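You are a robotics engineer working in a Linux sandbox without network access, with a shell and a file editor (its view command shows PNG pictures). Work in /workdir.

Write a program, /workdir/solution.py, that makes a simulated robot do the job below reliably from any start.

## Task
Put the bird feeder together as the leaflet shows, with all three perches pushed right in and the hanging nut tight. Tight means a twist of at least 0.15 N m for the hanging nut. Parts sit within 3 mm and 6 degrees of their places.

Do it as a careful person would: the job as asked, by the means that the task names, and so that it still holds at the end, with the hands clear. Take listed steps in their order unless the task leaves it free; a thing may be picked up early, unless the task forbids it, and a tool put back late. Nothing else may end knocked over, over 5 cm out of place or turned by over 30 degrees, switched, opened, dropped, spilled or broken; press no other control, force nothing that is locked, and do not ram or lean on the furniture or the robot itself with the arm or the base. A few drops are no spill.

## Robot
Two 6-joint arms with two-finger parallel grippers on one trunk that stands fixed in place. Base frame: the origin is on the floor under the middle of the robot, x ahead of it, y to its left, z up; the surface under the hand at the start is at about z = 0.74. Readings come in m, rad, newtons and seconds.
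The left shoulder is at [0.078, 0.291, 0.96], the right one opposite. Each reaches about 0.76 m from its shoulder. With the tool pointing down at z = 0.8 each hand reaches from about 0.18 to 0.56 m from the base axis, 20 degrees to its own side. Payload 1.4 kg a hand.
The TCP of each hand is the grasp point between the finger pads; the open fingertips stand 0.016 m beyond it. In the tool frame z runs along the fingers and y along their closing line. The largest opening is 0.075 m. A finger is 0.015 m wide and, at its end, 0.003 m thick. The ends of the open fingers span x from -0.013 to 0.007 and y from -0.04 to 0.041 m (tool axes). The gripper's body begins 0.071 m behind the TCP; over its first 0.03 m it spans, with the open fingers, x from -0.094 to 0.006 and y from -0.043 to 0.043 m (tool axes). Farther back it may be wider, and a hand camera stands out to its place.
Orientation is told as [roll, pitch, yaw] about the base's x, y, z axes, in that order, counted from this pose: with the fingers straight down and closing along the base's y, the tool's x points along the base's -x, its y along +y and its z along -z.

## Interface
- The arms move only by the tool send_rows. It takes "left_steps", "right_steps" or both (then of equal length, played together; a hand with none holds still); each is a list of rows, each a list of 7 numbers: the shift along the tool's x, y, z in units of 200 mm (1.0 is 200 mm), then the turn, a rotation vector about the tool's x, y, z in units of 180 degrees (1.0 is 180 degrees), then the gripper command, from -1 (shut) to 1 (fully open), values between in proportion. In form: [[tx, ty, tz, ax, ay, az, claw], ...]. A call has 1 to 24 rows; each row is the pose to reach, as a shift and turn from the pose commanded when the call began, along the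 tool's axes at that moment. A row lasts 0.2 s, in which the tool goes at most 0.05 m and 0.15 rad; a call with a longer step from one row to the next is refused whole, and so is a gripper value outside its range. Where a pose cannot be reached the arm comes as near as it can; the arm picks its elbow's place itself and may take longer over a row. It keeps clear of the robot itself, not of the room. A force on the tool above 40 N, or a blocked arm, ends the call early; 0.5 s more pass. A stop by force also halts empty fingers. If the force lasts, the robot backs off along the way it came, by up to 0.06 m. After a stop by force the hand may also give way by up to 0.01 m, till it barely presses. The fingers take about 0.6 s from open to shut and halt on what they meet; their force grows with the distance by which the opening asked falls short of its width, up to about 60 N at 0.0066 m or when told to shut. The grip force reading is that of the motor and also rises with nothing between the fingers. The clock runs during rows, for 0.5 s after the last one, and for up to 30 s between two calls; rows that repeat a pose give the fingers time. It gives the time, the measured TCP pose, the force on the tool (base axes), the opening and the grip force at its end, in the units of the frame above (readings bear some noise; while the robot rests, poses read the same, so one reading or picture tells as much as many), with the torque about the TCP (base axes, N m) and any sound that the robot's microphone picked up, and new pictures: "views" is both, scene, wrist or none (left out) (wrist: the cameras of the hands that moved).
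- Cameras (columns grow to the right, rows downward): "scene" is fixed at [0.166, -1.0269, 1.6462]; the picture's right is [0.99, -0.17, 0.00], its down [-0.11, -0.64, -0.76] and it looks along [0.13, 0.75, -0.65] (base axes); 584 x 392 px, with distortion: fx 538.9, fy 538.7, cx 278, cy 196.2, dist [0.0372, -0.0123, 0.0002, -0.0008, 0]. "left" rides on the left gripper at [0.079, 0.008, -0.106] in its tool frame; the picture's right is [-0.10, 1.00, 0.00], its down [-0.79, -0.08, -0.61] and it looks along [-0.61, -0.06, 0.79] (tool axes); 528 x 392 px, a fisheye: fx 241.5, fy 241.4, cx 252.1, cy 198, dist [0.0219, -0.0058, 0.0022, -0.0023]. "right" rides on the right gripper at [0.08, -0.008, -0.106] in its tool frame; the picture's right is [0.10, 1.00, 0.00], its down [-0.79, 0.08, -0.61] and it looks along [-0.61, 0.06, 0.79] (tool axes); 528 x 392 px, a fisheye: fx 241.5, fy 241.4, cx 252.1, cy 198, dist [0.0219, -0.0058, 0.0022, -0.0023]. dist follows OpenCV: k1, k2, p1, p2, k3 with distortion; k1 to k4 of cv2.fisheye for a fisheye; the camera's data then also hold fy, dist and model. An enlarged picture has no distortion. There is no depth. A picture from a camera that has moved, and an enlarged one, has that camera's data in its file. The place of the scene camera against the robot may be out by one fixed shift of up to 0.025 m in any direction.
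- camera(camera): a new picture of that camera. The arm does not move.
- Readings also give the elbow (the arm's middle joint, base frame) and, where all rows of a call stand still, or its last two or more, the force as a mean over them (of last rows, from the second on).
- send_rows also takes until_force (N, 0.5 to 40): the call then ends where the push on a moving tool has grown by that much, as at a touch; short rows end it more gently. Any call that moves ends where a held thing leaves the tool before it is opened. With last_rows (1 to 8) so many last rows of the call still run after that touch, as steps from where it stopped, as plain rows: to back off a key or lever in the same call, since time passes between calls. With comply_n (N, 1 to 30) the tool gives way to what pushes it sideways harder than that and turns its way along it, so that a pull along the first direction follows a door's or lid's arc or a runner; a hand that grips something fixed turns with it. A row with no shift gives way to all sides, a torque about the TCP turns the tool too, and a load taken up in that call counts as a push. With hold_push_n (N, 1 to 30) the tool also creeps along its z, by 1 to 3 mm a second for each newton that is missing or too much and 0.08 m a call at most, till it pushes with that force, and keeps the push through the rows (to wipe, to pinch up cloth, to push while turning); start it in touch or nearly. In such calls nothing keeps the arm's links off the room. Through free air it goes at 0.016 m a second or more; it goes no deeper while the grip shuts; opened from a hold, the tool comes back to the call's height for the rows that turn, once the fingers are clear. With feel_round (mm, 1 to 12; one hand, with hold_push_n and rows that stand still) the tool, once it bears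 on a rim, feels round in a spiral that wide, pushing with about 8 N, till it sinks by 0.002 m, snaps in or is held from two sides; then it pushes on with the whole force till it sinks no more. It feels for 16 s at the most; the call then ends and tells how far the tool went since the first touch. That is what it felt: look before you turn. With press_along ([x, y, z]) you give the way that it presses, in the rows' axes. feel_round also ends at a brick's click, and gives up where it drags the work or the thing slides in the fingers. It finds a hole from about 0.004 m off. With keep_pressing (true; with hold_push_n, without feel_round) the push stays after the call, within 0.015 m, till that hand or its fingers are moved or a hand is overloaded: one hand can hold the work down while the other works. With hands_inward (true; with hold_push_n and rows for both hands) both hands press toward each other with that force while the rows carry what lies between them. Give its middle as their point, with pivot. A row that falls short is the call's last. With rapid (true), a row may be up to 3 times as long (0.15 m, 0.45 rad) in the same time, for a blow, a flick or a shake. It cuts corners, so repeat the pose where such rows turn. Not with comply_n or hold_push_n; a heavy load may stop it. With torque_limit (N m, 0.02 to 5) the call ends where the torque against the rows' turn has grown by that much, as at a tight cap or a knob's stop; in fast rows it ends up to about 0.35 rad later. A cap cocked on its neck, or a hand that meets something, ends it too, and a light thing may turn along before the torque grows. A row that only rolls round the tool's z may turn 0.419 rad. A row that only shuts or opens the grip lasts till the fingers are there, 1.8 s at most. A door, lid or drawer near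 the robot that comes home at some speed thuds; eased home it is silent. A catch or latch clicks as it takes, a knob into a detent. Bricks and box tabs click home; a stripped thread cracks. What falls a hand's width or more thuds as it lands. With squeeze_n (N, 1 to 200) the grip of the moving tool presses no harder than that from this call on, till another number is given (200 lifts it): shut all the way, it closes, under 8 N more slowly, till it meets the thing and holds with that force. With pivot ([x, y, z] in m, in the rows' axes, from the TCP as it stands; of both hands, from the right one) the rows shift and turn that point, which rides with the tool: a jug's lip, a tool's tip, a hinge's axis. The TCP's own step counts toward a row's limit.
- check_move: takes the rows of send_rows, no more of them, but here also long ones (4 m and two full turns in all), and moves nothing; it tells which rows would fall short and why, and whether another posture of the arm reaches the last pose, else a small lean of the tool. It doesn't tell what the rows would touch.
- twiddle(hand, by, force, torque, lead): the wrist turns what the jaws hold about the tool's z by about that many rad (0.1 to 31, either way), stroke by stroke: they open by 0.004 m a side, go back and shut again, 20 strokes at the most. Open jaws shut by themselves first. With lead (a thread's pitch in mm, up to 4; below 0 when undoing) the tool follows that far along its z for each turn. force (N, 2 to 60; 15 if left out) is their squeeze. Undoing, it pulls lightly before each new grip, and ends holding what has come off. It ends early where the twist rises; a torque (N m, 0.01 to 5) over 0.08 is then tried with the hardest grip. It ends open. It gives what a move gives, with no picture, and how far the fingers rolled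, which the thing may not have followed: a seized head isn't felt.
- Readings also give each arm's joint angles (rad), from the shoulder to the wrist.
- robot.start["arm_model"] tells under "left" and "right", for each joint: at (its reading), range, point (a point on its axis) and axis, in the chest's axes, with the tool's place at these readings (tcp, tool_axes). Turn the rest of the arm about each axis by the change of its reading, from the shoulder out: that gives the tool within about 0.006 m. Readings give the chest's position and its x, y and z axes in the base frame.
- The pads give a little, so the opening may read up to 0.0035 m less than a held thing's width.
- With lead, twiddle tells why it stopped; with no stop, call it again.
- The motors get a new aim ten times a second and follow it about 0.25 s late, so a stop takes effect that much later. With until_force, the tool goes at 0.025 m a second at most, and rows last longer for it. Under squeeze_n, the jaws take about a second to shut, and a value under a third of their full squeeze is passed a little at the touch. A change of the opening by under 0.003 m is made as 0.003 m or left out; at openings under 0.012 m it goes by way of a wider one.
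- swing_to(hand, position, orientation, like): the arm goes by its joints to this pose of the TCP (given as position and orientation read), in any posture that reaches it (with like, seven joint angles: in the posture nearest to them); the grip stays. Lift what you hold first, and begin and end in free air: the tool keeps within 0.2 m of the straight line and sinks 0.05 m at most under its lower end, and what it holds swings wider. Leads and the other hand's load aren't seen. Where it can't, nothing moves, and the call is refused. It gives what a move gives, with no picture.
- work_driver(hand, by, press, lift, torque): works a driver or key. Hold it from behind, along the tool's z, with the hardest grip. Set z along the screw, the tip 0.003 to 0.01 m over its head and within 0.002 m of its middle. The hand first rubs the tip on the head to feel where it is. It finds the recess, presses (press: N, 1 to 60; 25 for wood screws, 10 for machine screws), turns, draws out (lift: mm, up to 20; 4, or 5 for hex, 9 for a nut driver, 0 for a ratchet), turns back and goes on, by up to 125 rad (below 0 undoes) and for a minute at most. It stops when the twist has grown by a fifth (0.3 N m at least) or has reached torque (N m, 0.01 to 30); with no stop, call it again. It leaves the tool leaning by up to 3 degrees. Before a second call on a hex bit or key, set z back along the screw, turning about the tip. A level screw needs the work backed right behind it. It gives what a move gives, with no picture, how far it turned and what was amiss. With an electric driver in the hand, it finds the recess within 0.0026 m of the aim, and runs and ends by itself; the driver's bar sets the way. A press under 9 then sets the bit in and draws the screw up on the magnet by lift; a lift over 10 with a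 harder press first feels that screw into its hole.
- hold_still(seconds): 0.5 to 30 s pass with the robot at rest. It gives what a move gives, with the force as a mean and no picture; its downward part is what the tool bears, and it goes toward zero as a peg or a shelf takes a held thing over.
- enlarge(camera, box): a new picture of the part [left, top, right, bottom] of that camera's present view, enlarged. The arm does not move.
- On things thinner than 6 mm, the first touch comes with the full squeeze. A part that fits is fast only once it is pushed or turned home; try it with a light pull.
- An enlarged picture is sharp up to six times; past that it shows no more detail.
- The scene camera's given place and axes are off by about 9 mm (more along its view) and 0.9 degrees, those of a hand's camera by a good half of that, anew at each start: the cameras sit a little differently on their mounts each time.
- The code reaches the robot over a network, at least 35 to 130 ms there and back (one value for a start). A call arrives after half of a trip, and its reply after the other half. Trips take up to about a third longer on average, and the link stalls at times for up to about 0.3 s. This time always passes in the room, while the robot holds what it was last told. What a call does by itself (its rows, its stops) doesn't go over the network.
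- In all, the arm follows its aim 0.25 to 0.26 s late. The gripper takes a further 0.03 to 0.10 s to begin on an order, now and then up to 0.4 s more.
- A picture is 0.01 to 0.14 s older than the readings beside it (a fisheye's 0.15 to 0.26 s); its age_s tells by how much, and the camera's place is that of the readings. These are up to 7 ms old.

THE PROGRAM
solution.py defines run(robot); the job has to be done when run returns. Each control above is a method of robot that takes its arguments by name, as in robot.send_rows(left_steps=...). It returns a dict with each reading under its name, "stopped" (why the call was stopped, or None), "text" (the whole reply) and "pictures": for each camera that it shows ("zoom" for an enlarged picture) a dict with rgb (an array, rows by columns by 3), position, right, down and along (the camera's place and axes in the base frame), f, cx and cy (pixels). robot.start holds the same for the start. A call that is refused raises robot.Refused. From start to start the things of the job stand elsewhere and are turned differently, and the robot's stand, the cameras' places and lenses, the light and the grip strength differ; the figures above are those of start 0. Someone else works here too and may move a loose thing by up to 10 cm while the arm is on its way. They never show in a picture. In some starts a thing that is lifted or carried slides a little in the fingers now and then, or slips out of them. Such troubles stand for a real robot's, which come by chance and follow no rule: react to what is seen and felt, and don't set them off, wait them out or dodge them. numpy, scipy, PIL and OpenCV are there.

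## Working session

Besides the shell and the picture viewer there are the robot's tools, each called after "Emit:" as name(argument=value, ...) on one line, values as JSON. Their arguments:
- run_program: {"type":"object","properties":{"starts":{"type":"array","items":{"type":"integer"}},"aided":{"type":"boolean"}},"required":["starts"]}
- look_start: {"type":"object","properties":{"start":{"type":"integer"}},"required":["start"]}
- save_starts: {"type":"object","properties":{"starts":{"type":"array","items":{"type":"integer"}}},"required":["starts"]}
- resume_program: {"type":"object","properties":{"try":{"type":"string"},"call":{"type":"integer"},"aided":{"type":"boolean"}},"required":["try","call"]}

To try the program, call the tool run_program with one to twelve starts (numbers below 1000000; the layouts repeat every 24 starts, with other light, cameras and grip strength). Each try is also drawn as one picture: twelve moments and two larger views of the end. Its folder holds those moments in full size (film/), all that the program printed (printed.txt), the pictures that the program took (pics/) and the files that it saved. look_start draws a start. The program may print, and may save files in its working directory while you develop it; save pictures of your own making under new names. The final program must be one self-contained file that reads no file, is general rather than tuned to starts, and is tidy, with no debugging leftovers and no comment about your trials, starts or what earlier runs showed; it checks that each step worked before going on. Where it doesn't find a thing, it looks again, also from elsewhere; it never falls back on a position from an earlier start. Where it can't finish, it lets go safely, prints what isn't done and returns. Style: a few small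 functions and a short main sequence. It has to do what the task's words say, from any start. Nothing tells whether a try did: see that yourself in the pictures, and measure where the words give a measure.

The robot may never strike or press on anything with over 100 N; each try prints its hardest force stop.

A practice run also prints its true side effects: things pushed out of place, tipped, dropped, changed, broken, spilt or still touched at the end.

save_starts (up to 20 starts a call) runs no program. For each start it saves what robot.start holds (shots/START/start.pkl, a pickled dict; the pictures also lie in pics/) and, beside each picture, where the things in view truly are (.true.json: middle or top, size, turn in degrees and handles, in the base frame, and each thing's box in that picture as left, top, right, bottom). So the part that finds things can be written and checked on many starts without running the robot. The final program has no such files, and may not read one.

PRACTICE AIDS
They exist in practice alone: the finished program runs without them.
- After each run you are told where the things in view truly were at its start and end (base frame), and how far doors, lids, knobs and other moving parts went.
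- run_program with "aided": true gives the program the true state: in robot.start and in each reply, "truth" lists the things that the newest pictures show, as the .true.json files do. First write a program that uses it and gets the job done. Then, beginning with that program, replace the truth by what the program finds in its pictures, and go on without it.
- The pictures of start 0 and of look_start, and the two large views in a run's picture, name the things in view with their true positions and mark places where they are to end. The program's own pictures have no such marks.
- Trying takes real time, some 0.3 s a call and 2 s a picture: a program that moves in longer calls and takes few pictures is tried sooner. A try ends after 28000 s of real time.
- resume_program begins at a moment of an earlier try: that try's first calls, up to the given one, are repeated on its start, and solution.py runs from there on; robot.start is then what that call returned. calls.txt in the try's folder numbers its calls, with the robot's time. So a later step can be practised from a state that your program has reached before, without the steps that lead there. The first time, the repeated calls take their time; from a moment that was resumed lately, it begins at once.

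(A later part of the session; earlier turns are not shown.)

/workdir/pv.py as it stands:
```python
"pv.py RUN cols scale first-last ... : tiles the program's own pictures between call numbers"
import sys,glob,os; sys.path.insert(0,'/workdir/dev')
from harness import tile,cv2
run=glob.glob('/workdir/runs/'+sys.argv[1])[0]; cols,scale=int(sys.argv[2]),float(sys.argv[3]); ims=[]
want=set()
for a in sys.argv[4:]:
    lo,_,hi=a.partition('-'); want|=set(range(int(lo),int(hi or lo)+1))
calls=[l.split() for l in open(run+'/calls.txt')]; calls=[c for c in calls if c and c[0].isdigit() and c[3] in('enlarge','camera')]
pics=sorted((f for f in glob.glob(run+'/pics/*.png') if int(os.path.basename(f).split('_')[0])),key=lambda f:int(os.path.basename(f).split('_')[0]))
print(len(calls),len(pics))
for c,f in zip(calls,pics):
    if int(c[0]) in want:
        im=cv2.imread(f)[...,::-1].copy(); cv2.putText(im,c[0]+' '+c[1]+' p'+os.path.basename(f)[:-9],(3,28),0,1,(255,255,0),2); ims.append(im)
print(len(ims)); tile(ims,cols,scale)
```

```bash
cd /workdir && awk '{printf "%s:%s%s ", $1,$2,substr($4,1,1)} NR%20==0{print ""}' runs/096_start200/calls.txt | sed -n 5,40p | cut -c1-260
```

```text
81:172.1s 82:172.2e 83:177.6s 84:179.5s 85:183.9s 86:184.0e 87:188.2s 88:188.3e 89:191.8s 90:192.0e 91:195.2s 92:198.0s 93:198.1e 94:202.0s 95:202.0c 96:204.8s 97:204.9c 98:210.1s 99:211.4s 100:211.5e 
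101:216.8s 102:218.2s 103:218.3e 104:218.7c 105:219.1e 106:219.7e 107:222.6e 108:223.5e 109:224.0e 110:224.9e 111:225.5e 112:226.8e 113:227.4e 114:228.5e 115:229.6e 116:230.9c 117:231.7e 118:232.6e 119:233.7e 120:234.8e 
121:236.3e 122:240.0s 123:240.1c 124:240.5e 125:241.1e 126:241.7e 127:245.3s 128:245.4c 129:245.9e 130:247.0e 131:251.0s 132:251.1c 133:251.6e 134:253.1e 135:256.5s 136:256.6c 137:257.2e 138:258.4e 139:262.6s 140:262.6c 
141:263.3e 142:267.1s 143:267.2e 144:267.6e 145:267.8e 146:268.3e 147:268.5e 148:268.6e 149:268.8e 150:269.0e 151:269.2e 152:271.1s 153:275.0s 154:278.0s 155:278.1e 156:279.9s 157:280.0e 158:281.2s 159:284.2s 160:286.1s 
161:286.2e 162:291.6s 163:296.6s 164:298.6s 165:298.6e 166:299.1e 167:300.2s 168:302.8s 169:304.4s 170:305.4s 171:306.4s 172:307.4s 173:307.5e 174:307.8e 175:308.1e 176:309.2s 177:310.2s 178:311.2s 179:312.2s 180:313.2s 
181:314.8s 182:315.7s 183:319.3s 184:320.3s 185:321.3s 186:322.7s 187:324.5s 188:324.6e 189:324.9e 190:327.2s 191:332.2s 192:333.5s 193:333.6e 194:334.1e 195:334.3e 196:334.9e 197:335.0e 198:335.2e 199:335.4e 200:335.6e 
201:342.5s 202:346.7s 203:346.8e 204:348.7s 205:348.7e 206:350.7s 207:351.7s 208:353.6s 209:355.5s 210:356.5s 211:356.6e 212:358.6s 213:360.2s 214:361.2s 215:362.1s 216:363.1s 217:364.7s 218:366.1s 219:368.5s 220:371.0s 
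221:373.8s 222:373.8e 223:377.9s 224:378.0e 225:378.7e 226:378.9e 227:379.4e 228:379.6e 229:379.8e 230:380.1e 231:380.2e 232:386.4s 233:390.6s 234:390.7e 235:392.6s 236:392.6e 237:394.4s 238:396.6s 239:398.0s 240:399.6s 
241:400.6s 242:400.6e 243:404.9s 244:404.9e 245:406.9s 246:407.9s 247:409.7s 248:411.1s 249:412.5s 250:414.3s 251:416.8s 252:419.8s 253:419.9e 254:423.1s 255:426.0s 256:426.1e 257:426.5e 258:428.7s 259:432.7s 260:432.8e 
261:434.8s 262:434.9e 263:437.1s 264:438.2s 265:440.2s 266:442.0s 267:442.1e 268:444.4s 269:447.0s 270:447.1e 271:447.4e 272:449.3s 273:451.9s 274:452.0e 275:455.9s 276:457.5s 277:457.6e 278:458.0e 279:458.5e 280:463.2s 
281:467.9s 282:468.0e 283:468.2e 284:469.7s 285:470.7s 286:471.7s 287:472.7s 288:473.7s 289:474.7s 290:475.7s 291:476.6s 292:478.0s 293:479.8s 294:479.9e 295:480.2e 296:484.5s 297:487.2s 298:491.8s 299:491.9e 300:492.2e 
301:492.5e 302:492.8e 303:493.0e 304:493.2e 305:493.5e 306:496.1s 307:499.1s 308:499.1e 309:500.9s 310:500.9e 311:502.8s 312:504.7s 313:506.5s 314:506.6e 315:511.9s 316:513.3s 317:513.4e 318:514.0e 319:515.8s 320:518.4s 
321:519.4s 322:520.3s 323:521.3s 324:521.4e 325:521.6e 326:522.2e 327:526.7s 328:530.8s 329:534.0s 330:534.0e 331:534.5e 332:534.9e 333:536.0s 334:537.0s 335:538.0s 336:539.0s 337:539.1e 338:539.3e 339:541.0s 340:542.4s 
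341:544.0s 342:545.8s 343:550.7s 344:553.3s 345:553.4e 346:554.0e 347:558.7s 348:562.9s 349:563.0e 350:563.5e 351:563.7e 352:563.8e 353:564.0e 354:564.2e 355:566.1s 356:570.0s 357:573.2s 358:573.3e 359:575.2s 360:575.3e 
361:577.0s 362:578.0s 363:579.0s 364:581.0s 365:582.7s 366:582.8e 367:588.2s 368:592.2s 369:592.3e 370:592.9e 371:596.1s 372:597.1s 373:598.1s 374:598.1e 375:598.4e 376:598.8e 377:599.2e 378:602.1s 379:606.6s 380:606.7e 
381:607.3e 382:607.6e 383:608.9s 384:609.8s 385:610.8s 386:610.9e 387:611.1e 388:612.1s 389:613.5s 390:614.9s 391:616.7s 392:617.8s 393:621.2s 394:621.3e 395:621.8e 396:626.1s 397:630.3s 398:630.4e 399:630.8e 400:631.0e 
401:631.2e 402:631.5e 403:645.1s 404:649.3s 405:649.4e 406:651.2s 407:651.3e 408:653.2s 409:655.4s 410:656.8s 411:658.4s 412:658.5e 413:663.8s 414:665.8s 415:665.9e 416:667.8s 417:669.6s 418:671.0s 419:672.5s 420:674.3s 
421:676.0s 422:676.1e 423:676.5e 424:679.8s 425:681.3s 426:683.9s 427:683.9e 428:685.6s 429:685.7e 430:687.5s 431:688.5s 432:690.5s 433:692.3s 434:692.4e 435:697.6s 436:697.7e 437:698.3e 438:701.4s 439:704.2s 440:705.2s 
441:705.3e 442:705.5e 443:706.0e 444:709.2s 445:713.4s 446:717.0s 447:717.1e 448:717.6e 449:717.9e 450:719.0s 451:720.0s 452:721.0s 453:722.0s 454:723.0s 455:723.1e 456:723.4e 457:724.4s 458:725.8s 459:727.2s 460:729.0s 
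461:730.1s 462:733.1s 463:733.2e 464:733.8e 465:739.0s 466:740.4s 467:744.6s 468:744.7e 469:745.2e 470:745.3e 471:745.5e 472:747.4s 473:751.3s 474:752.2s 475:752.3e 476:754.2s 477:754.4e 478:756.1s 479:757.1s 480:760.3s 
481:762.6s 482:762.7e 483:767.2s 484:767.3e 485:767.9e 486:768.2e 487:771.2s 488:772.8s 489:772.9e 490:776.1s 491:777.6s 492:778.6s 493:778.7e 494:779.0e 495:779.4e 496:782.1s 497:786.6s 498:786.7e 499:787.3e 500:787.6e 
501:788.8s 502:789.8s 503:790.9s 504:791.9s 505:793.3s 506:795.1s 507:795.2e 508:795.6e 509:800.0s 510:804.4s 511:804.5e 512:804.9e 513:805.1e 514:832.8s 515:836.8s 516:836.9e 517:838.7s 518:838.8e 519:840.7s 520:841.7s 
521:843.7s 522:845.1s 523:846.7s 524:846.7e 525:849.2s 526:853.0s 527:853.1e 528:853.3e 529:853.6c 530:854.2e 531:857.7s 532:862.3s 533:862.4e 534:862.7e 535:864.4s 536:864.5e 537:866.3s 538:867.2s 539:870.0s 540:871.8s 
541:872.8s 542:872.9e 543:875.1s 544:878.7s 545:878.8e 546:879.2e 547:879.8e 548:880.2e 549:882.7s 550:884.3s 551:884.4e 552:884.7e 553:885.2e 554:885.6e 555:886.0e 556:887.9s 557:891.9s 558:892.0e 559:892.4e 560:893.1e 
561:893.4e 562:893.6e 563:894.7s 564:895.7s 565:896.7s 566:897.8s 567:898.8s 568:899.8s 569:903.8s 570:904.8s 571:905.8s 572:906.7s 573:908.5s 574:910.3s 575:910.4e 576:910.8e 577:914.8s 578:914.9e 579:915.3e 580:924.0s 
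581:928.2s 582:928.3e 583:930.1s 584:930.2e 585:932.0s 586:935.0s 587:936.5s 588:936.6e 589:941.4s 590:943.8s 591:943.8e 592:945.0s 593:946.6s 594:948.0s 595:949.8s 596:952.6s 597:952.7e 598:956.0s 599:957.2s 600:960.0s 
601:960.1e 602:961.9s 603:962.0e 604:963.9s 605:964.9s 606:965.8s 607:966.8s 608:969.4s 609:971.2s 610:971.3e 611:977.3s 612:981.8s 613:981.9e 614:985.6s 615:985.7c 616:986.2e 617:993.2s 618:996.7s 619:999.1s 620:999.2e 
621:1008.6s 622:1008.7e 623:1009.1c 624:1026.5s 625:1029.9s 626:1030.0e 627:1030.4e 628:1055.3e 629:1055.8e 630:1074.8e 631:1075.3e 632:1096.9e 633:1097.3e 634:1114.4e 635:1114.8e 636:1141.1e 637:1141.5e 638:1161.8e 639:1162.2e 640:1183.1e 
641:1183.6e 
```

```bash
cd /workdir && python3 pv.py 096_start200 8 0.45 500-585
```

```text
288 288
37
```

View /workdir/pics/m.png

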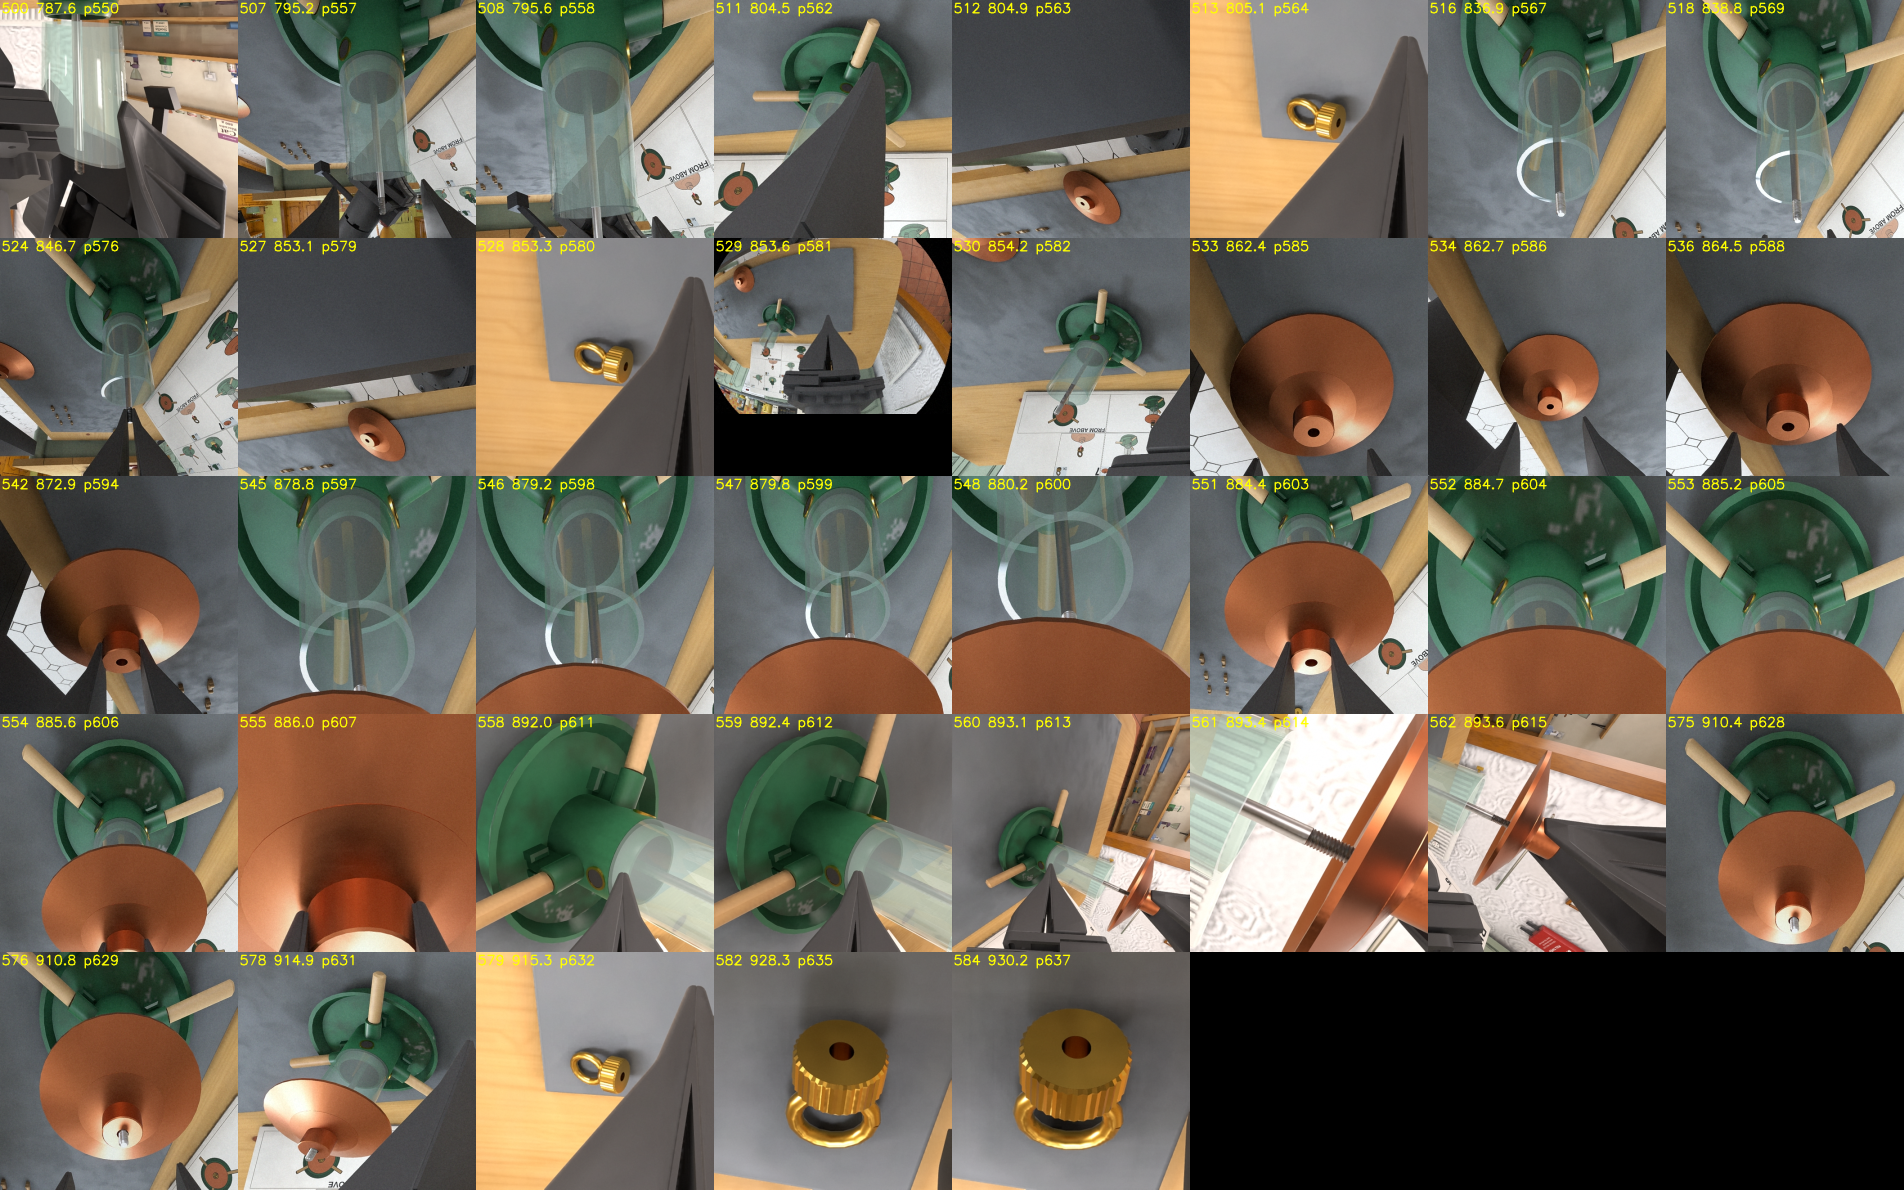

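```bash
cd /workdir && python3 pv.py 096_start200 6 0.6 586-631
```

```text
288 288
18
```

View /workdir/pics/m.png

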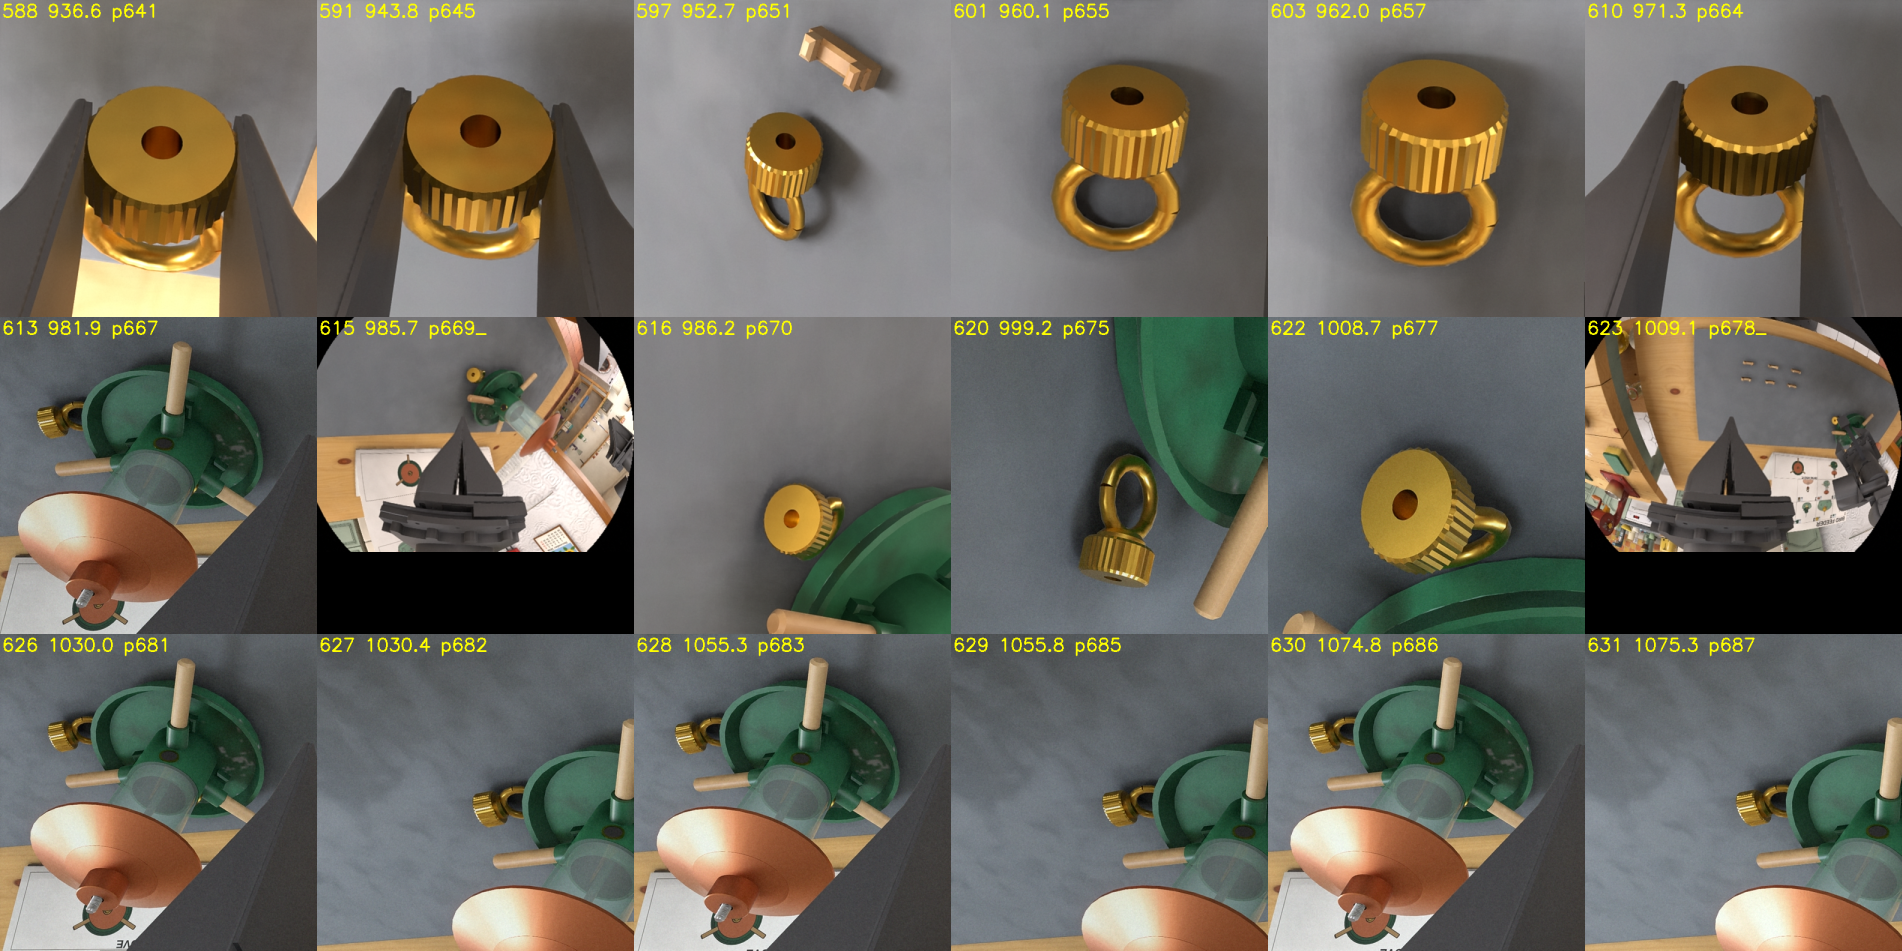

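```bash
cd /workdir && tail -130 runs/096_start201/calls.txt | awk '{printf "%s:%s%s ", $1,$2,substr($4,1,1)} NR%20==0{print ""}'; python3 pv.py 096_start201 8 0.45 625-761
```

```text
632:1044.8e 633:1046.0s 634:1048.8s 635:1053.8s 636:1056.3s 637:1057.8s 638:1057.9c 639:1063.0s 640:1065.5s 641:1065.6e 642:1066.7s 643:1067.6s 644:1070.6s 645:1075.3s 646:1076.7s 647:1076.7c 648:1077.8s 649:1077.8e 650:1079.0s 651:1080.0s 
652:1082.8s 653:1086.8s 654:1088.1s 655:1088.2c 656:1093.6s 657:1094.6s 658:1097.0s 659:1097.0e 660:1097.3e 661:1102.5s 662:1102.5e 663:1104.8s 664:1108.0s 665:1108.1e 666:1108.5e 667:1111.9s 668:1112.0e 669:1114.0s 670:1117.3s 671:1117.4e 
672:1117.9e 673:1118.4e 674:1121.7s 675:1121.8e 676:1123.8s 677:1127.1s 678:1127.2e 679:1127.5e 680:1127.9e 681:1131.2s 682:1131.2e 683:1133.3s 684:1136.5s 685:1136.6e 686:1137.1e 687:1137.5e 688:1140.8s 689:1140.9e 690:1142.9s 691:1146.2s 
692:1146.2e 693:1146.6e 694:1147.2e 695:1150.5s 696:1150.6e 697:1152.6s 698:1155.8s 699:1155.9e 700:1156.3e 701:1156.7e 702:1160.1s 703:1160.2e 704:1162.2s 705:1165.5s 706:1165.5e 707:1166.0e 708:1166.5e 709:1169.7s 710:1169.8e 711:1171.9s 
712:1175.2s 713:1175.3e 714:1175.8e 715:1179.1s 716:1179.2e 717:1181.3s 718:1184.5s 719:1184.6e 720:1185.1e 721:1185.7e 722:1189.0s 723:1189.1e 724:1191.1s 725:1194.4s 726:1194.4e 727:1194.9e 728:1195.5e 729:1198.8s 730:1198.8e 731:1200.9s 
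732:1204.9s 733:1204.9e 734:1205.2e 735:1205.6e 736:1206.7s 737:1208.5s 738:1209.9s 739:1211.4s 740:1214.3s 741:1216.7s 742:1216.8e 743:1217.2e 744:1217.8e 745:1221.3s 746:1221.4e 747:1224.9s 748:1228.9s 749:1229.0e 750:1229.2e 751:1229.6e 
752:1230.6s 753:1232.4s 754:1233.8s 755:1235.3s 756:1238.2s 757:1240.0s 758:1240.0e 759:1240.6e 760:1241.2e 761:1244.5s 302 302
61
```

View /workdir/pics/m.png

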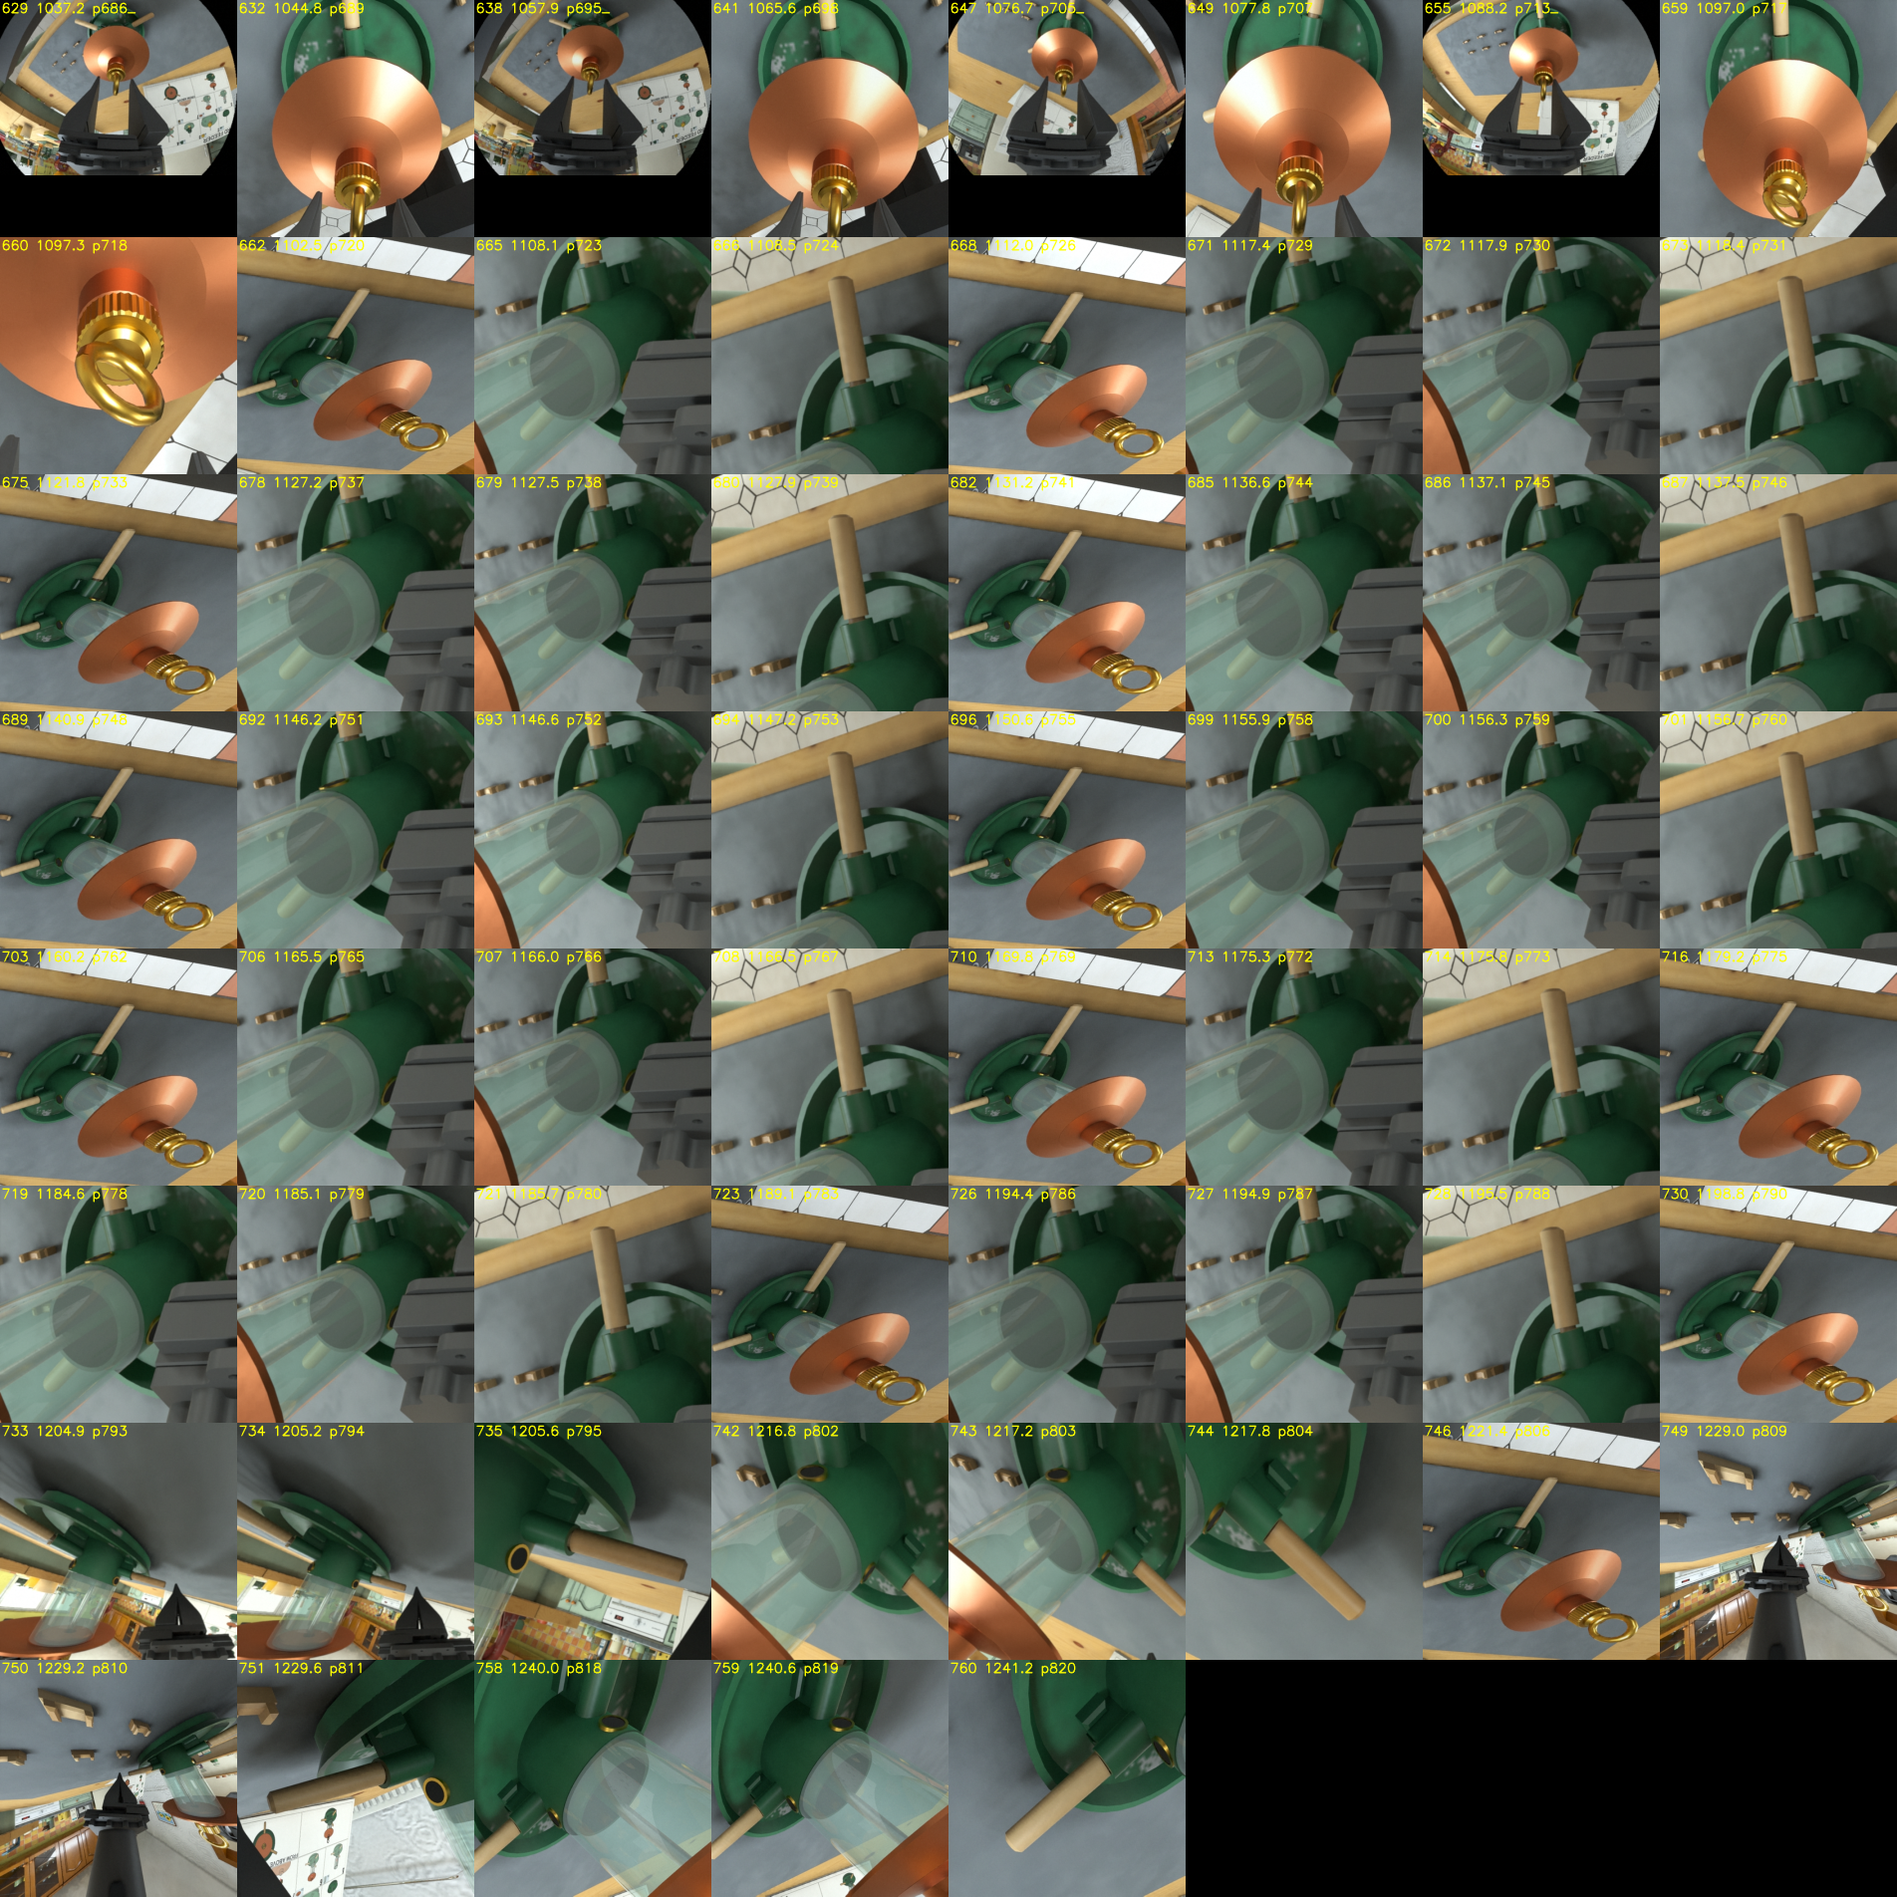

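```bash
cd /workdir && cat dev/full.py | cut -c1-260; cat dev/fake.py | cut -c1-220 | head -80
```

```text
import sys; sys.path.insert(0,'/workdir/dev')
from harness import *
import harness
def truth(b):
    if not G.truth: return
    b.robot.camera(camera='scene'); T=G.truth; d=next((t for t in T if t['name']=='feeder dish'),None)
    if d: log('   truth',[(t['name'].split()[-1][:4],round(1e3*float(np.hypot(*np.subtract(t['centre'],d['centre'])[:2])),1),round(1e3*t['foot_top_z'][0]-749),t.get('tilt')) for t in T if np.hypot(*np.subtract(t['centre'],d['centre'])[:2])<.08 and 'board' not 
def trace(name,fmt=lambda *a:''):
    f=getattr(F,name)
    def g(*a,**k):
        log('>',name,fmt(*a)); return f(*a,**k)
    g.__name__=name; setattr(F,name,g)
trace('set_down',lambda a,p,g:'%s %s %s'%(a.side,p.kind.name,np.reshape(g,(-1,4,4))[0,:3,2:].T.round(2).tolist())); trace('grasp',lambda a,p,h:'%s %s'%(a.side,p.kind.name)); trace('enter'); trace('sweep',lambda b,w:[p.kind.name for p in w if not p.known]); tra
_tg=F.Arm.glide
def tglide(self,goal,*a):
    _tg(self,goal,*a); t=G.track
    if t: d=twist_between(SAME,inv(t.base.pose@t.frame)@t.part.pose)*U; d[:2]=(t.frame[:3,:3]@np.r_[d[:2],0])[[0,2] if abs(t.frame[2,2])<.5 else [0,1]]; log('   sink want %.1f'%(1e3*(inv(t.base.pose@t.frame)@goal@t.part.local)[2,3]),d.round(1),G.reply[self.sid
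F.Arm.glide=tglide; G.track=None
_sink=F.Track.sink
def sink(self,stop):
    d=twist_between(SAME,inv(self.base.pose@self.frame)@self.part.pose)*U; log('   sink from',d.round(1),'doubt %.2f'%(1e3*doubt_across(self.part,self.base)))
    G.track=self
    try: r=_sink(self,stop)
    finally: G.track=None
    if not r: log('   sink failed')
    return r
F.Track.sink=sink
_home=F.is_home
def home(a,p,s):
    r=_home(a,p,s); log('   perch out %.1f'%(1e3*norm(p.local[:2,3])-30)); return r
F.is_home=home
_prep=F.prepare
def prep(b,part,plan,*a):
    t=time.time(); r=_prep(b,part,plan,*a); log('> plan',part.kind.name,r[0].side,'%.2f'%plan(0)[0],'%ds'%(time.time()-t)); return r
F.prepare=prep
_send=F.Arm.send
def send(self,aims,loaded,**k):
    r=_send(self,aims,loaded,**k); f=G.reply[self.side+'_force']
    if r or norm(f)>14: log('   force',self.side[0],f,G.reply[self.side+'_wrist_torque'])
    return r
F.Arm.send=send
_grip=F.Arm.grip
def grip(self,gap,*a):
    _grip(self,gap,*a)
    if a: log('   grip',self.side[0],self.gap,G.reply[self.side+'_force'])
F.Arm.grip=grip
def say(*s):
    s=' '.join(map(str,s))
    log('!!',s); print(G.n,s)
    e=sys.exc_info()[2]
    if e: log('   at',[(x.name,x.lineno) for x in traceback.extract_tb(e) if 'feeder' in x.filename])
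F.print=say; G.moves=False
_att=F.attempt
def att(action,b,*a):
    if a:
        mark('s%d'%G.step)
        if G.chaos: G.chaos()
    r=_att(action,b,*a); truth(b); return r
F.attempt=att
def job(b,first,last):
    if first<0: F.attempt(F.survey,b); F.attempt(F.find_parts,b); report(b)
    for G.step,(step,part) in list(enumerate(F.steps(b)))[max(first,0):last]:
        if not F.attempt(F.do_step,b,step,part): say('not done: '+part.kind.name); break
    F.attempt(F.free_hands,b); mark('end')
def main(robot,ck=None,last=None):
    t=time.time(); b=begin(robot,ck and glob.glob('/workdir/runs/%s*/ck_s%d.pkl'%ck)[0]); guarded(job,b,ck[1] if ck else -1,last); log('END %ds'%(time.time()-t),{k:(v[0],int(v[1])) for k,v in G.cost.items()},'cpu %d'%time.process_time())
trace('find_lugs')
_wig=F.Track.wiggle
def wig(self,stop):
    log('   wiggle'); return _wig(self,stop)
F.Track.wiggle=wig
def spoil_collar():
    init=F.Track.__init__
    def f(self,arm,part,*a):
        init(self,arm,part,*a)
        if part.kind is COLLAR: self.frame=self.frame@spin(Z,3*DEG)
    F.Track.__init__=f
_seat=F.check_seat
def seat(a,p,*k):
    r=_seat(a,p,*k); log('   seat',p.kind.name,(r*1e3).round(1)); return r
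F.check_seat=seat
_probe=F.Track.probe
def probe(self,*a):
    log('   probe'); r=_probe(self,*a); log('   probe',r,(self.aside[:3,3]*1e3).round(1)); return r
F.Track.probe=probe
def where(b,part):
    if not G.truth: return
    b.robot.camera(camera='scene'); T=[t for t in G.truth if t['name'].split()[-1]==part.kind.name]
    if T: t=min(T,key=lambda t:norm(t['centre']-part.middle)); log('   TRUE',t['name'],t['centre'],t.get('tilt'),'believed',part.known,part.middle.round(3).tolist(),'tilt %.0f'%(np.arccos(part.pose[2,2].clip(-1,1))/DEG))
G.drop=None; G.chaos=None
_send2=F.Arm.send
def send2(self,aims,loaded,**k):
    j=G.drop(self,aims) if G.drop and self.held else None
    if j is not None and j is not False:
        G.drop=None; j=len(aims)//2 if j is True else j; part=next(p for p in self.held if p.parent is self); gripped=self.gripped; self.gripped=0
        if j: _send2(self,aims[:j],True)
        log('!! injected drop',part.kind.name,'from dish',((part.middle-G.bench.dish.pose[:3,3])*1e3).round())
        self.claw=min(1,2*(self.gap+.006)/OPEN-1); _send2(self,(aims[j:]+aims[-1:]*3)[:3],True); self.claw=-1; self.gripped=gripped
        try: return _send2(self,[self.aim]*4,True)
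        finally: where(G.bench,part)
    return _send2(self,aims,loaded,**k)
F.Arm.send=send2
def near_dish(r,skip=0.0):
    "drops the part once it is within r of the dish's axis and has gone skip further"
    gone=[0.0]
    def f(arm,aims):
        part=next(p for p in arm.held if p.parent is arm)
        if part.kind is DISH or part.picked_at is None: return None
        P=apply(arm.pose_at(array([arm.joints]+list(aims)))@part.local,part.kind.middle[None])[:,0]
        for j in range(1,len(P)):
            if gone[0] or norm((P[j]-G.bench.dish.middle)[:2])<r:
                gone[0]+=1e-6+norm(P[j]-P[j-1])
                if gone[0]>skip: return j
    return f
def chaos(seed,steps=range(8)):
    def arm_it():
        d=np.random.default_rng(seed*100+G.step); G.drop=near_dish(d.uniform(.02,.13),d.choice([0,0,d.uniform(0,.06)])) if G.step in steps else None
    G.chaos=arm_it
_ff=F.follow_feeder
def ff(arm):
    t=time.time(); r=_ff(arm); log('   dragged %.1f  %.1fs'%(r/DEG,time.time()-t)); return r
F.follow_feeder=ff
def chaos2(seed):
    steps=((0,1,2,7),(3,5,6,7),(0,1,4,6))[seed%3]
    def arm_it():
        d=np.random.default_rng(seed*100+G.step); G.drop=near_dish(d.uniform(.015,.10),d.choice([0,0,d.uniform(0,.06),d.uniform(0,.12)])) if G.step in steps else None
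    G.chaos=arm_it
def rel_error(b):
    "believed minus true place of a held perch against the dish, mm"
    T=G.truth or []; d=next((t for t in T if t['name']=='feeder dish'),None)
    for p in b.perches:
        if isinstance(p.parent,F.Arm) and norm((p.middle-b.dish.middle)[:2])<.12:
            t=min((t for t in T if t['name']=='perch'),key=lambda t:norm(t['centre']-p.middle),default=None)
            if d and t and norm(t['centre']-p.middle)<.03:
                log('      ERR rel',(1e3*((p.middle-b.dish.middle)-(array(t['centre'])-d['centre']))).round(1),'collar',(twist_between(SAME,b.collar.local)*U).round(1),'doubt %.2f'%(1e3*doubt_across(p,b.collar)))
_look=F.look
def look_(arm,part):
    r=_look(arm,part); rel_error(arm.bench); return r
F.look=look_

_ts=F.tenon_shows
def ts(arm,perch):
    _sample=F.sample; got=[]
    def smp(*a,**k):
        r=_sample(*a,**k); got.append((r,a[1])); return r
    _ph=F.photograph; pics=[]
    def ph(*a,**k):
        r=_ph(*a,**k); pics.append(r); got.clear(); return r
    F.sample,F.photograph=smp,ph
    try: r=_ts(arm,perch)
    finally: F.sample,F.photograph=_sample,_ph
    if got:
        v,px=got[-1]; v=v[0,:,1]; log('!! tenon',bool(r),'n',len(v),'median %.2f'%np.median(v),np.percentile(v,[10,90]).round(2))
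        im=np.ascontiguousarray(np.clip(pics[-1].rgb,0,255).astype(np.uint8))
        for u in np.reshape(px,(-1,2)): cv2.circle(im,tuple(np.round(u).astype(int).tolist()),1,(255,0,0),-1)
        cv2.imwrite('tenon_%04d.jpg'%G.n,im[...,::-1])
    else: log('!! tenon',bool(r),'too few points')
    return r
F.tenon_shows=ts
_hm=F.has_moved
def hm(dish,arm,joints,sighting):
    r=_hm(dish,arm,joints,sighting); log('!! has_moved',r,((arm.pose_at(joints)@arm.camera.local@sighting-dish.pose)[:3,3]*1e3).round(1),'joints',((arm.joints-joints)*1e3).round()); return r
F.has_moved=hm
trace('make_room',lambda b,p,h:p.kind.name)
def miss_socket(steps=(2,3,4),up=.012):
    "the first approach of a perch goes too high"
    _enter=F.enter
    def enter(track,meet,depth,marks):
        if track.part.kind is PERCH and G.step in steps and G.step not in G.missed:
            G.missed.add(G.step); _sink=track.sink; first=track.aside
            def sink(stop):
                del track.sink; track.aside=first@shift(track.up,up); log('!! injected miss')
                track.settle(meet+.003,1.5*MM); r=track.sink(stop); track.aside=first; return r
            track.sink=sink
        return _enter(track,meet,depth,marks)
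    G.missed=set(); F.enter=enter

_send3=F.Arm.send
def send3(self,aims,loaded,**k):
    q0,a0=self.joints.copy(),self.aim.copy()
    try: return _send3(self,aims,loaded,**k)
    finally:
        if G.logf:
            with open('sends.pkl','ab') as h: pickle.dump(dict(n=G.n,side=self.side,q0=q0,a0=a0,aims=np.array(aims),q1=self.joints.copy(),a1=self.aim.copy(),loaded=bool(loaded),burden=self.burden,friction=self.friction(self.joints),force=G.reply[self.side+'_fo
F.Arm.send=send3
"a kinematic stand-in: perfect perception, for the planning"
import sys; sys.path.insert(0,'/workdir/dev')
from harness import *
class Fake:
    class Refused(Exception): pass
    def __init__(s,n):
        s.start=pickle.load(open(f'/workdir/shots/{n}/start.pkl','rb')); s.T={h:tool_pose(s.start,h) for h in('left','right')}; s.r=dict(s.start,stopped=None,text='',pictures={}); s.n=0; s.turns=0
    def send_rows(s,**k):
        for h in s.T:
            if h+'_steps' in k:
                R=array(k[h+'_steps']); P=frame(R[:,:3]*.2,R[:,3:6]*pi); d=twist_between(np.r_[SAME[None],P[:-1]],P)
                assert len(R)<=24 and norm(d[:,:3]).max()<.05 and norm(d[:,3:]).max()<.15,(len(R),d)
                arm=getattr(G.bench,h); s.T[h]=s.T[h]@P[-1]
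                s.r[h+'_position']=s.T[h][:3,3]; s.r[h+'_orientation']=Rotation.from_matrix(s.T[h][:3,:3]@FINGERS_DOWN[:3,:3]).as_euler('xyz')
                if R[-1,6]>-1: s.r[h+'_finger_gap']=(R[-1,6]+1)/2*.075
                elif 'squeeze_n' in k:
                    near=[p for p in G.bench.parts if p.known and G.bench.distance(apply(arm.pose,Z[None]*.01),[q for q in G.bench.parts if q is not p],False)[0]<.002]
                    p=min(near,key=lambda p:p.kind.radius,default=None)
                    s.r[h+'_finger_gap']=0 if p is None else .005 if p.kind is NUT and p.parent is G.bench.dish else GRIPS[p.kind].width
                s.turns+='torque_limit' in k; s.r['stopped']='torque' if 'torque_limit' in k and s.turns>20 else None
        return s.r
TILT={}
def truths(n):
    T={}
    for f in sorted(glob.glob(f'/workdir/shots/{n}/pics/*.true.json')):
        d=json.load(open(f)); d=d if isinstance(d,list) else d.get('things',d)
        for t in d: T.setdefault(t['name'].split()[-1],{})[tuple(t['centre'])]=t.get('yaw',0); TILT[t['name'].split()[-1]]=t.get('tilt',0)
    return T
def setup(n,seed=0):
    G.n=0; b=G.bench=Bench(Spy(Fake(n))); T=truths(n); dice=np.random.default_rng(n+100*seed); perch=sorted(T['perch'],key=lambda c:-c[1])
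    for a in b.arms:
        F.FRICTION[:]=1e-9; a.values[a.OFFSETS]=dice.normal(0,1,6)*array([.5,.5,.5,3,1,2.5])*DEG; a.read(tool_pose(b.robot.start,a.side))
    for p in b.parts:
        c=perch[b.perches.index(p)] if p.kind is PERCH else list(T[p.kind.name])[0]; yaw=T[p.kind.name][c]*DEG
        p.rest(c[0],c[1],{PERCH:pi,NUT:yaw-pi/2}.get(p.kind,yaw),1)
    b.board=array([perch[0][0]+.069,perch[0][1]+.172])+np.outer((-.5,.5),BOARD_SIZE); b.calibrated=True
    for p in b.parts:
        if p.kind.rest is SAME and TILT[p.kind.name]>3:
            m=p.middle; p.local=frame((*m[:2],TABLE),Z*(pi if m[0]<b.board.mean(0)[0] else 0))@p.kind.lying(TILT[p.kind.name]*DEG); p.strayed=True
    if seed:
        d=array([dice.uniform(-.022,.004),dice.uniform(-.015,.015),0]); b.board=b.board+d[:2]
        for p in b.parts: p.local=frame(d)@p.local
        for p in b.perches: p.local=frame(Z*dice.uniform(-.0035,.001))@p.local@shift(Z,.037)@spin(Y,dice.normal(0,1.5)*DEG)@shift(Z,-.037)
    for p,c in zip(b.perches,b.cradles): c.local=p.pose; c.known=True
    if seed and dice.uniform()<.6:
        p=[b.cone,b.collar,b.tube,b.roof,b.nut][dice.integers(5)]; s=spot_of(p.pose,p.kind)
        g=free_places(b,p,s+np.c_[dice.uniform(-.07,.07,(50,2)),dice.uniform(-1,1,50)])
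        if len(g) and not p.strayed: p.local=g[0]
    b.belief.cov*=1e-2; return b
notes=[]
def wrapf(name,fmt):
    f=getattr(F,name)
    def g(*a,**k):
        t=time.time(); r=f(*a,**k); s=fmt(a,r,time.time()-t)
        if s: notes.append(s)
        return r
    setattr(F,name,g)
wrapf('set_down',lambda a,r,t:'[%s>%.2f,%.2f]'%(a[1].kind.name[:4],*a[1].pose[:2,3]))
wrapf('prepare',lambda a,r,t:'%s:%s%.2f%s'%(a[1].kind.name[:3],r[0].side[0].upper(),a[2](0)[0],'(%ds)'%t if t>20 else ''))
F.FEEDER_WEIGHT=0; F.tenon_shows=lambda *a:False; F.look=lambda arm,part:True; F.find_lugs=lambda arm:None; F.follow_feeder=lambda arm:0.; F.print=lambda s:notes.append('!!'+s); G.moves=False; G.quiet=True
def job(n,seed=0):
    b=setup(n,seed); notes.clear(); t=time.time()
    for step,part in F.steps(b)[:int(os.environ.get('STEPS',12))]:
        b.slack=0.
        for b.good in (.15,.15,.3):
            try:
                F.free_hands(b); [F.pick_up_fallen(b,p) for p in b.parts*3 if is_amiss(b,p)]; notes.extend(['turn:%.2f'%F.plan_turning(b)[0]] if step is F.tighten else []); dump(b,f'/tmp/fk_{n}.pkl'); getattr(F,step.__na
            except Trouble as e: b.slack+=.0015*isinstance(e,Cramped); notes.append('!!%s(%s)'%(e,traceback.extract_tb(e.__traceback__)[-3:][0].name))
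        else: break
    else:
        try: F.free_hands(b)
        except Trouble as e: notes.append('!!end %s'%e)
    print(n,' '.join(notes),'| %d calls %ds'%(G.n,time.time()-t),flush=True)
if __name__=='__main__':
    for n in sys.argv[1:]: job(int(n)%24,int(n)//24)
```

```bash
cd /workdir && for f in $(grep -l "injected drop nut" runs/*/log.txt); do echo "$(dirname $f | cut -d/ -f2) $(grep 'injected drop nut' $f | cut -c30-80) | $(grep -A3 'injected drop nut' $f | grep TRUE | cut -c16-70) | $(grep -A400 'injected drop nut' $f | grep -E '!! (trouble|not done)' | cut -c16-60 | sort | uniq -c | tr -s ' ' | tr '\n' ';' | cut -c1-200)"; done; grep -l "the nut slipped" runs/*/printed.txt | wc -l
```

```text
069_start37 nut |  | 
071_start38 nut from dish [ 12. -59. 208.] | TRUE hanging nut [0.397, -0.082, 0.758] 110 believed Fa |  1 trouble: the nut slipped out;
6
```

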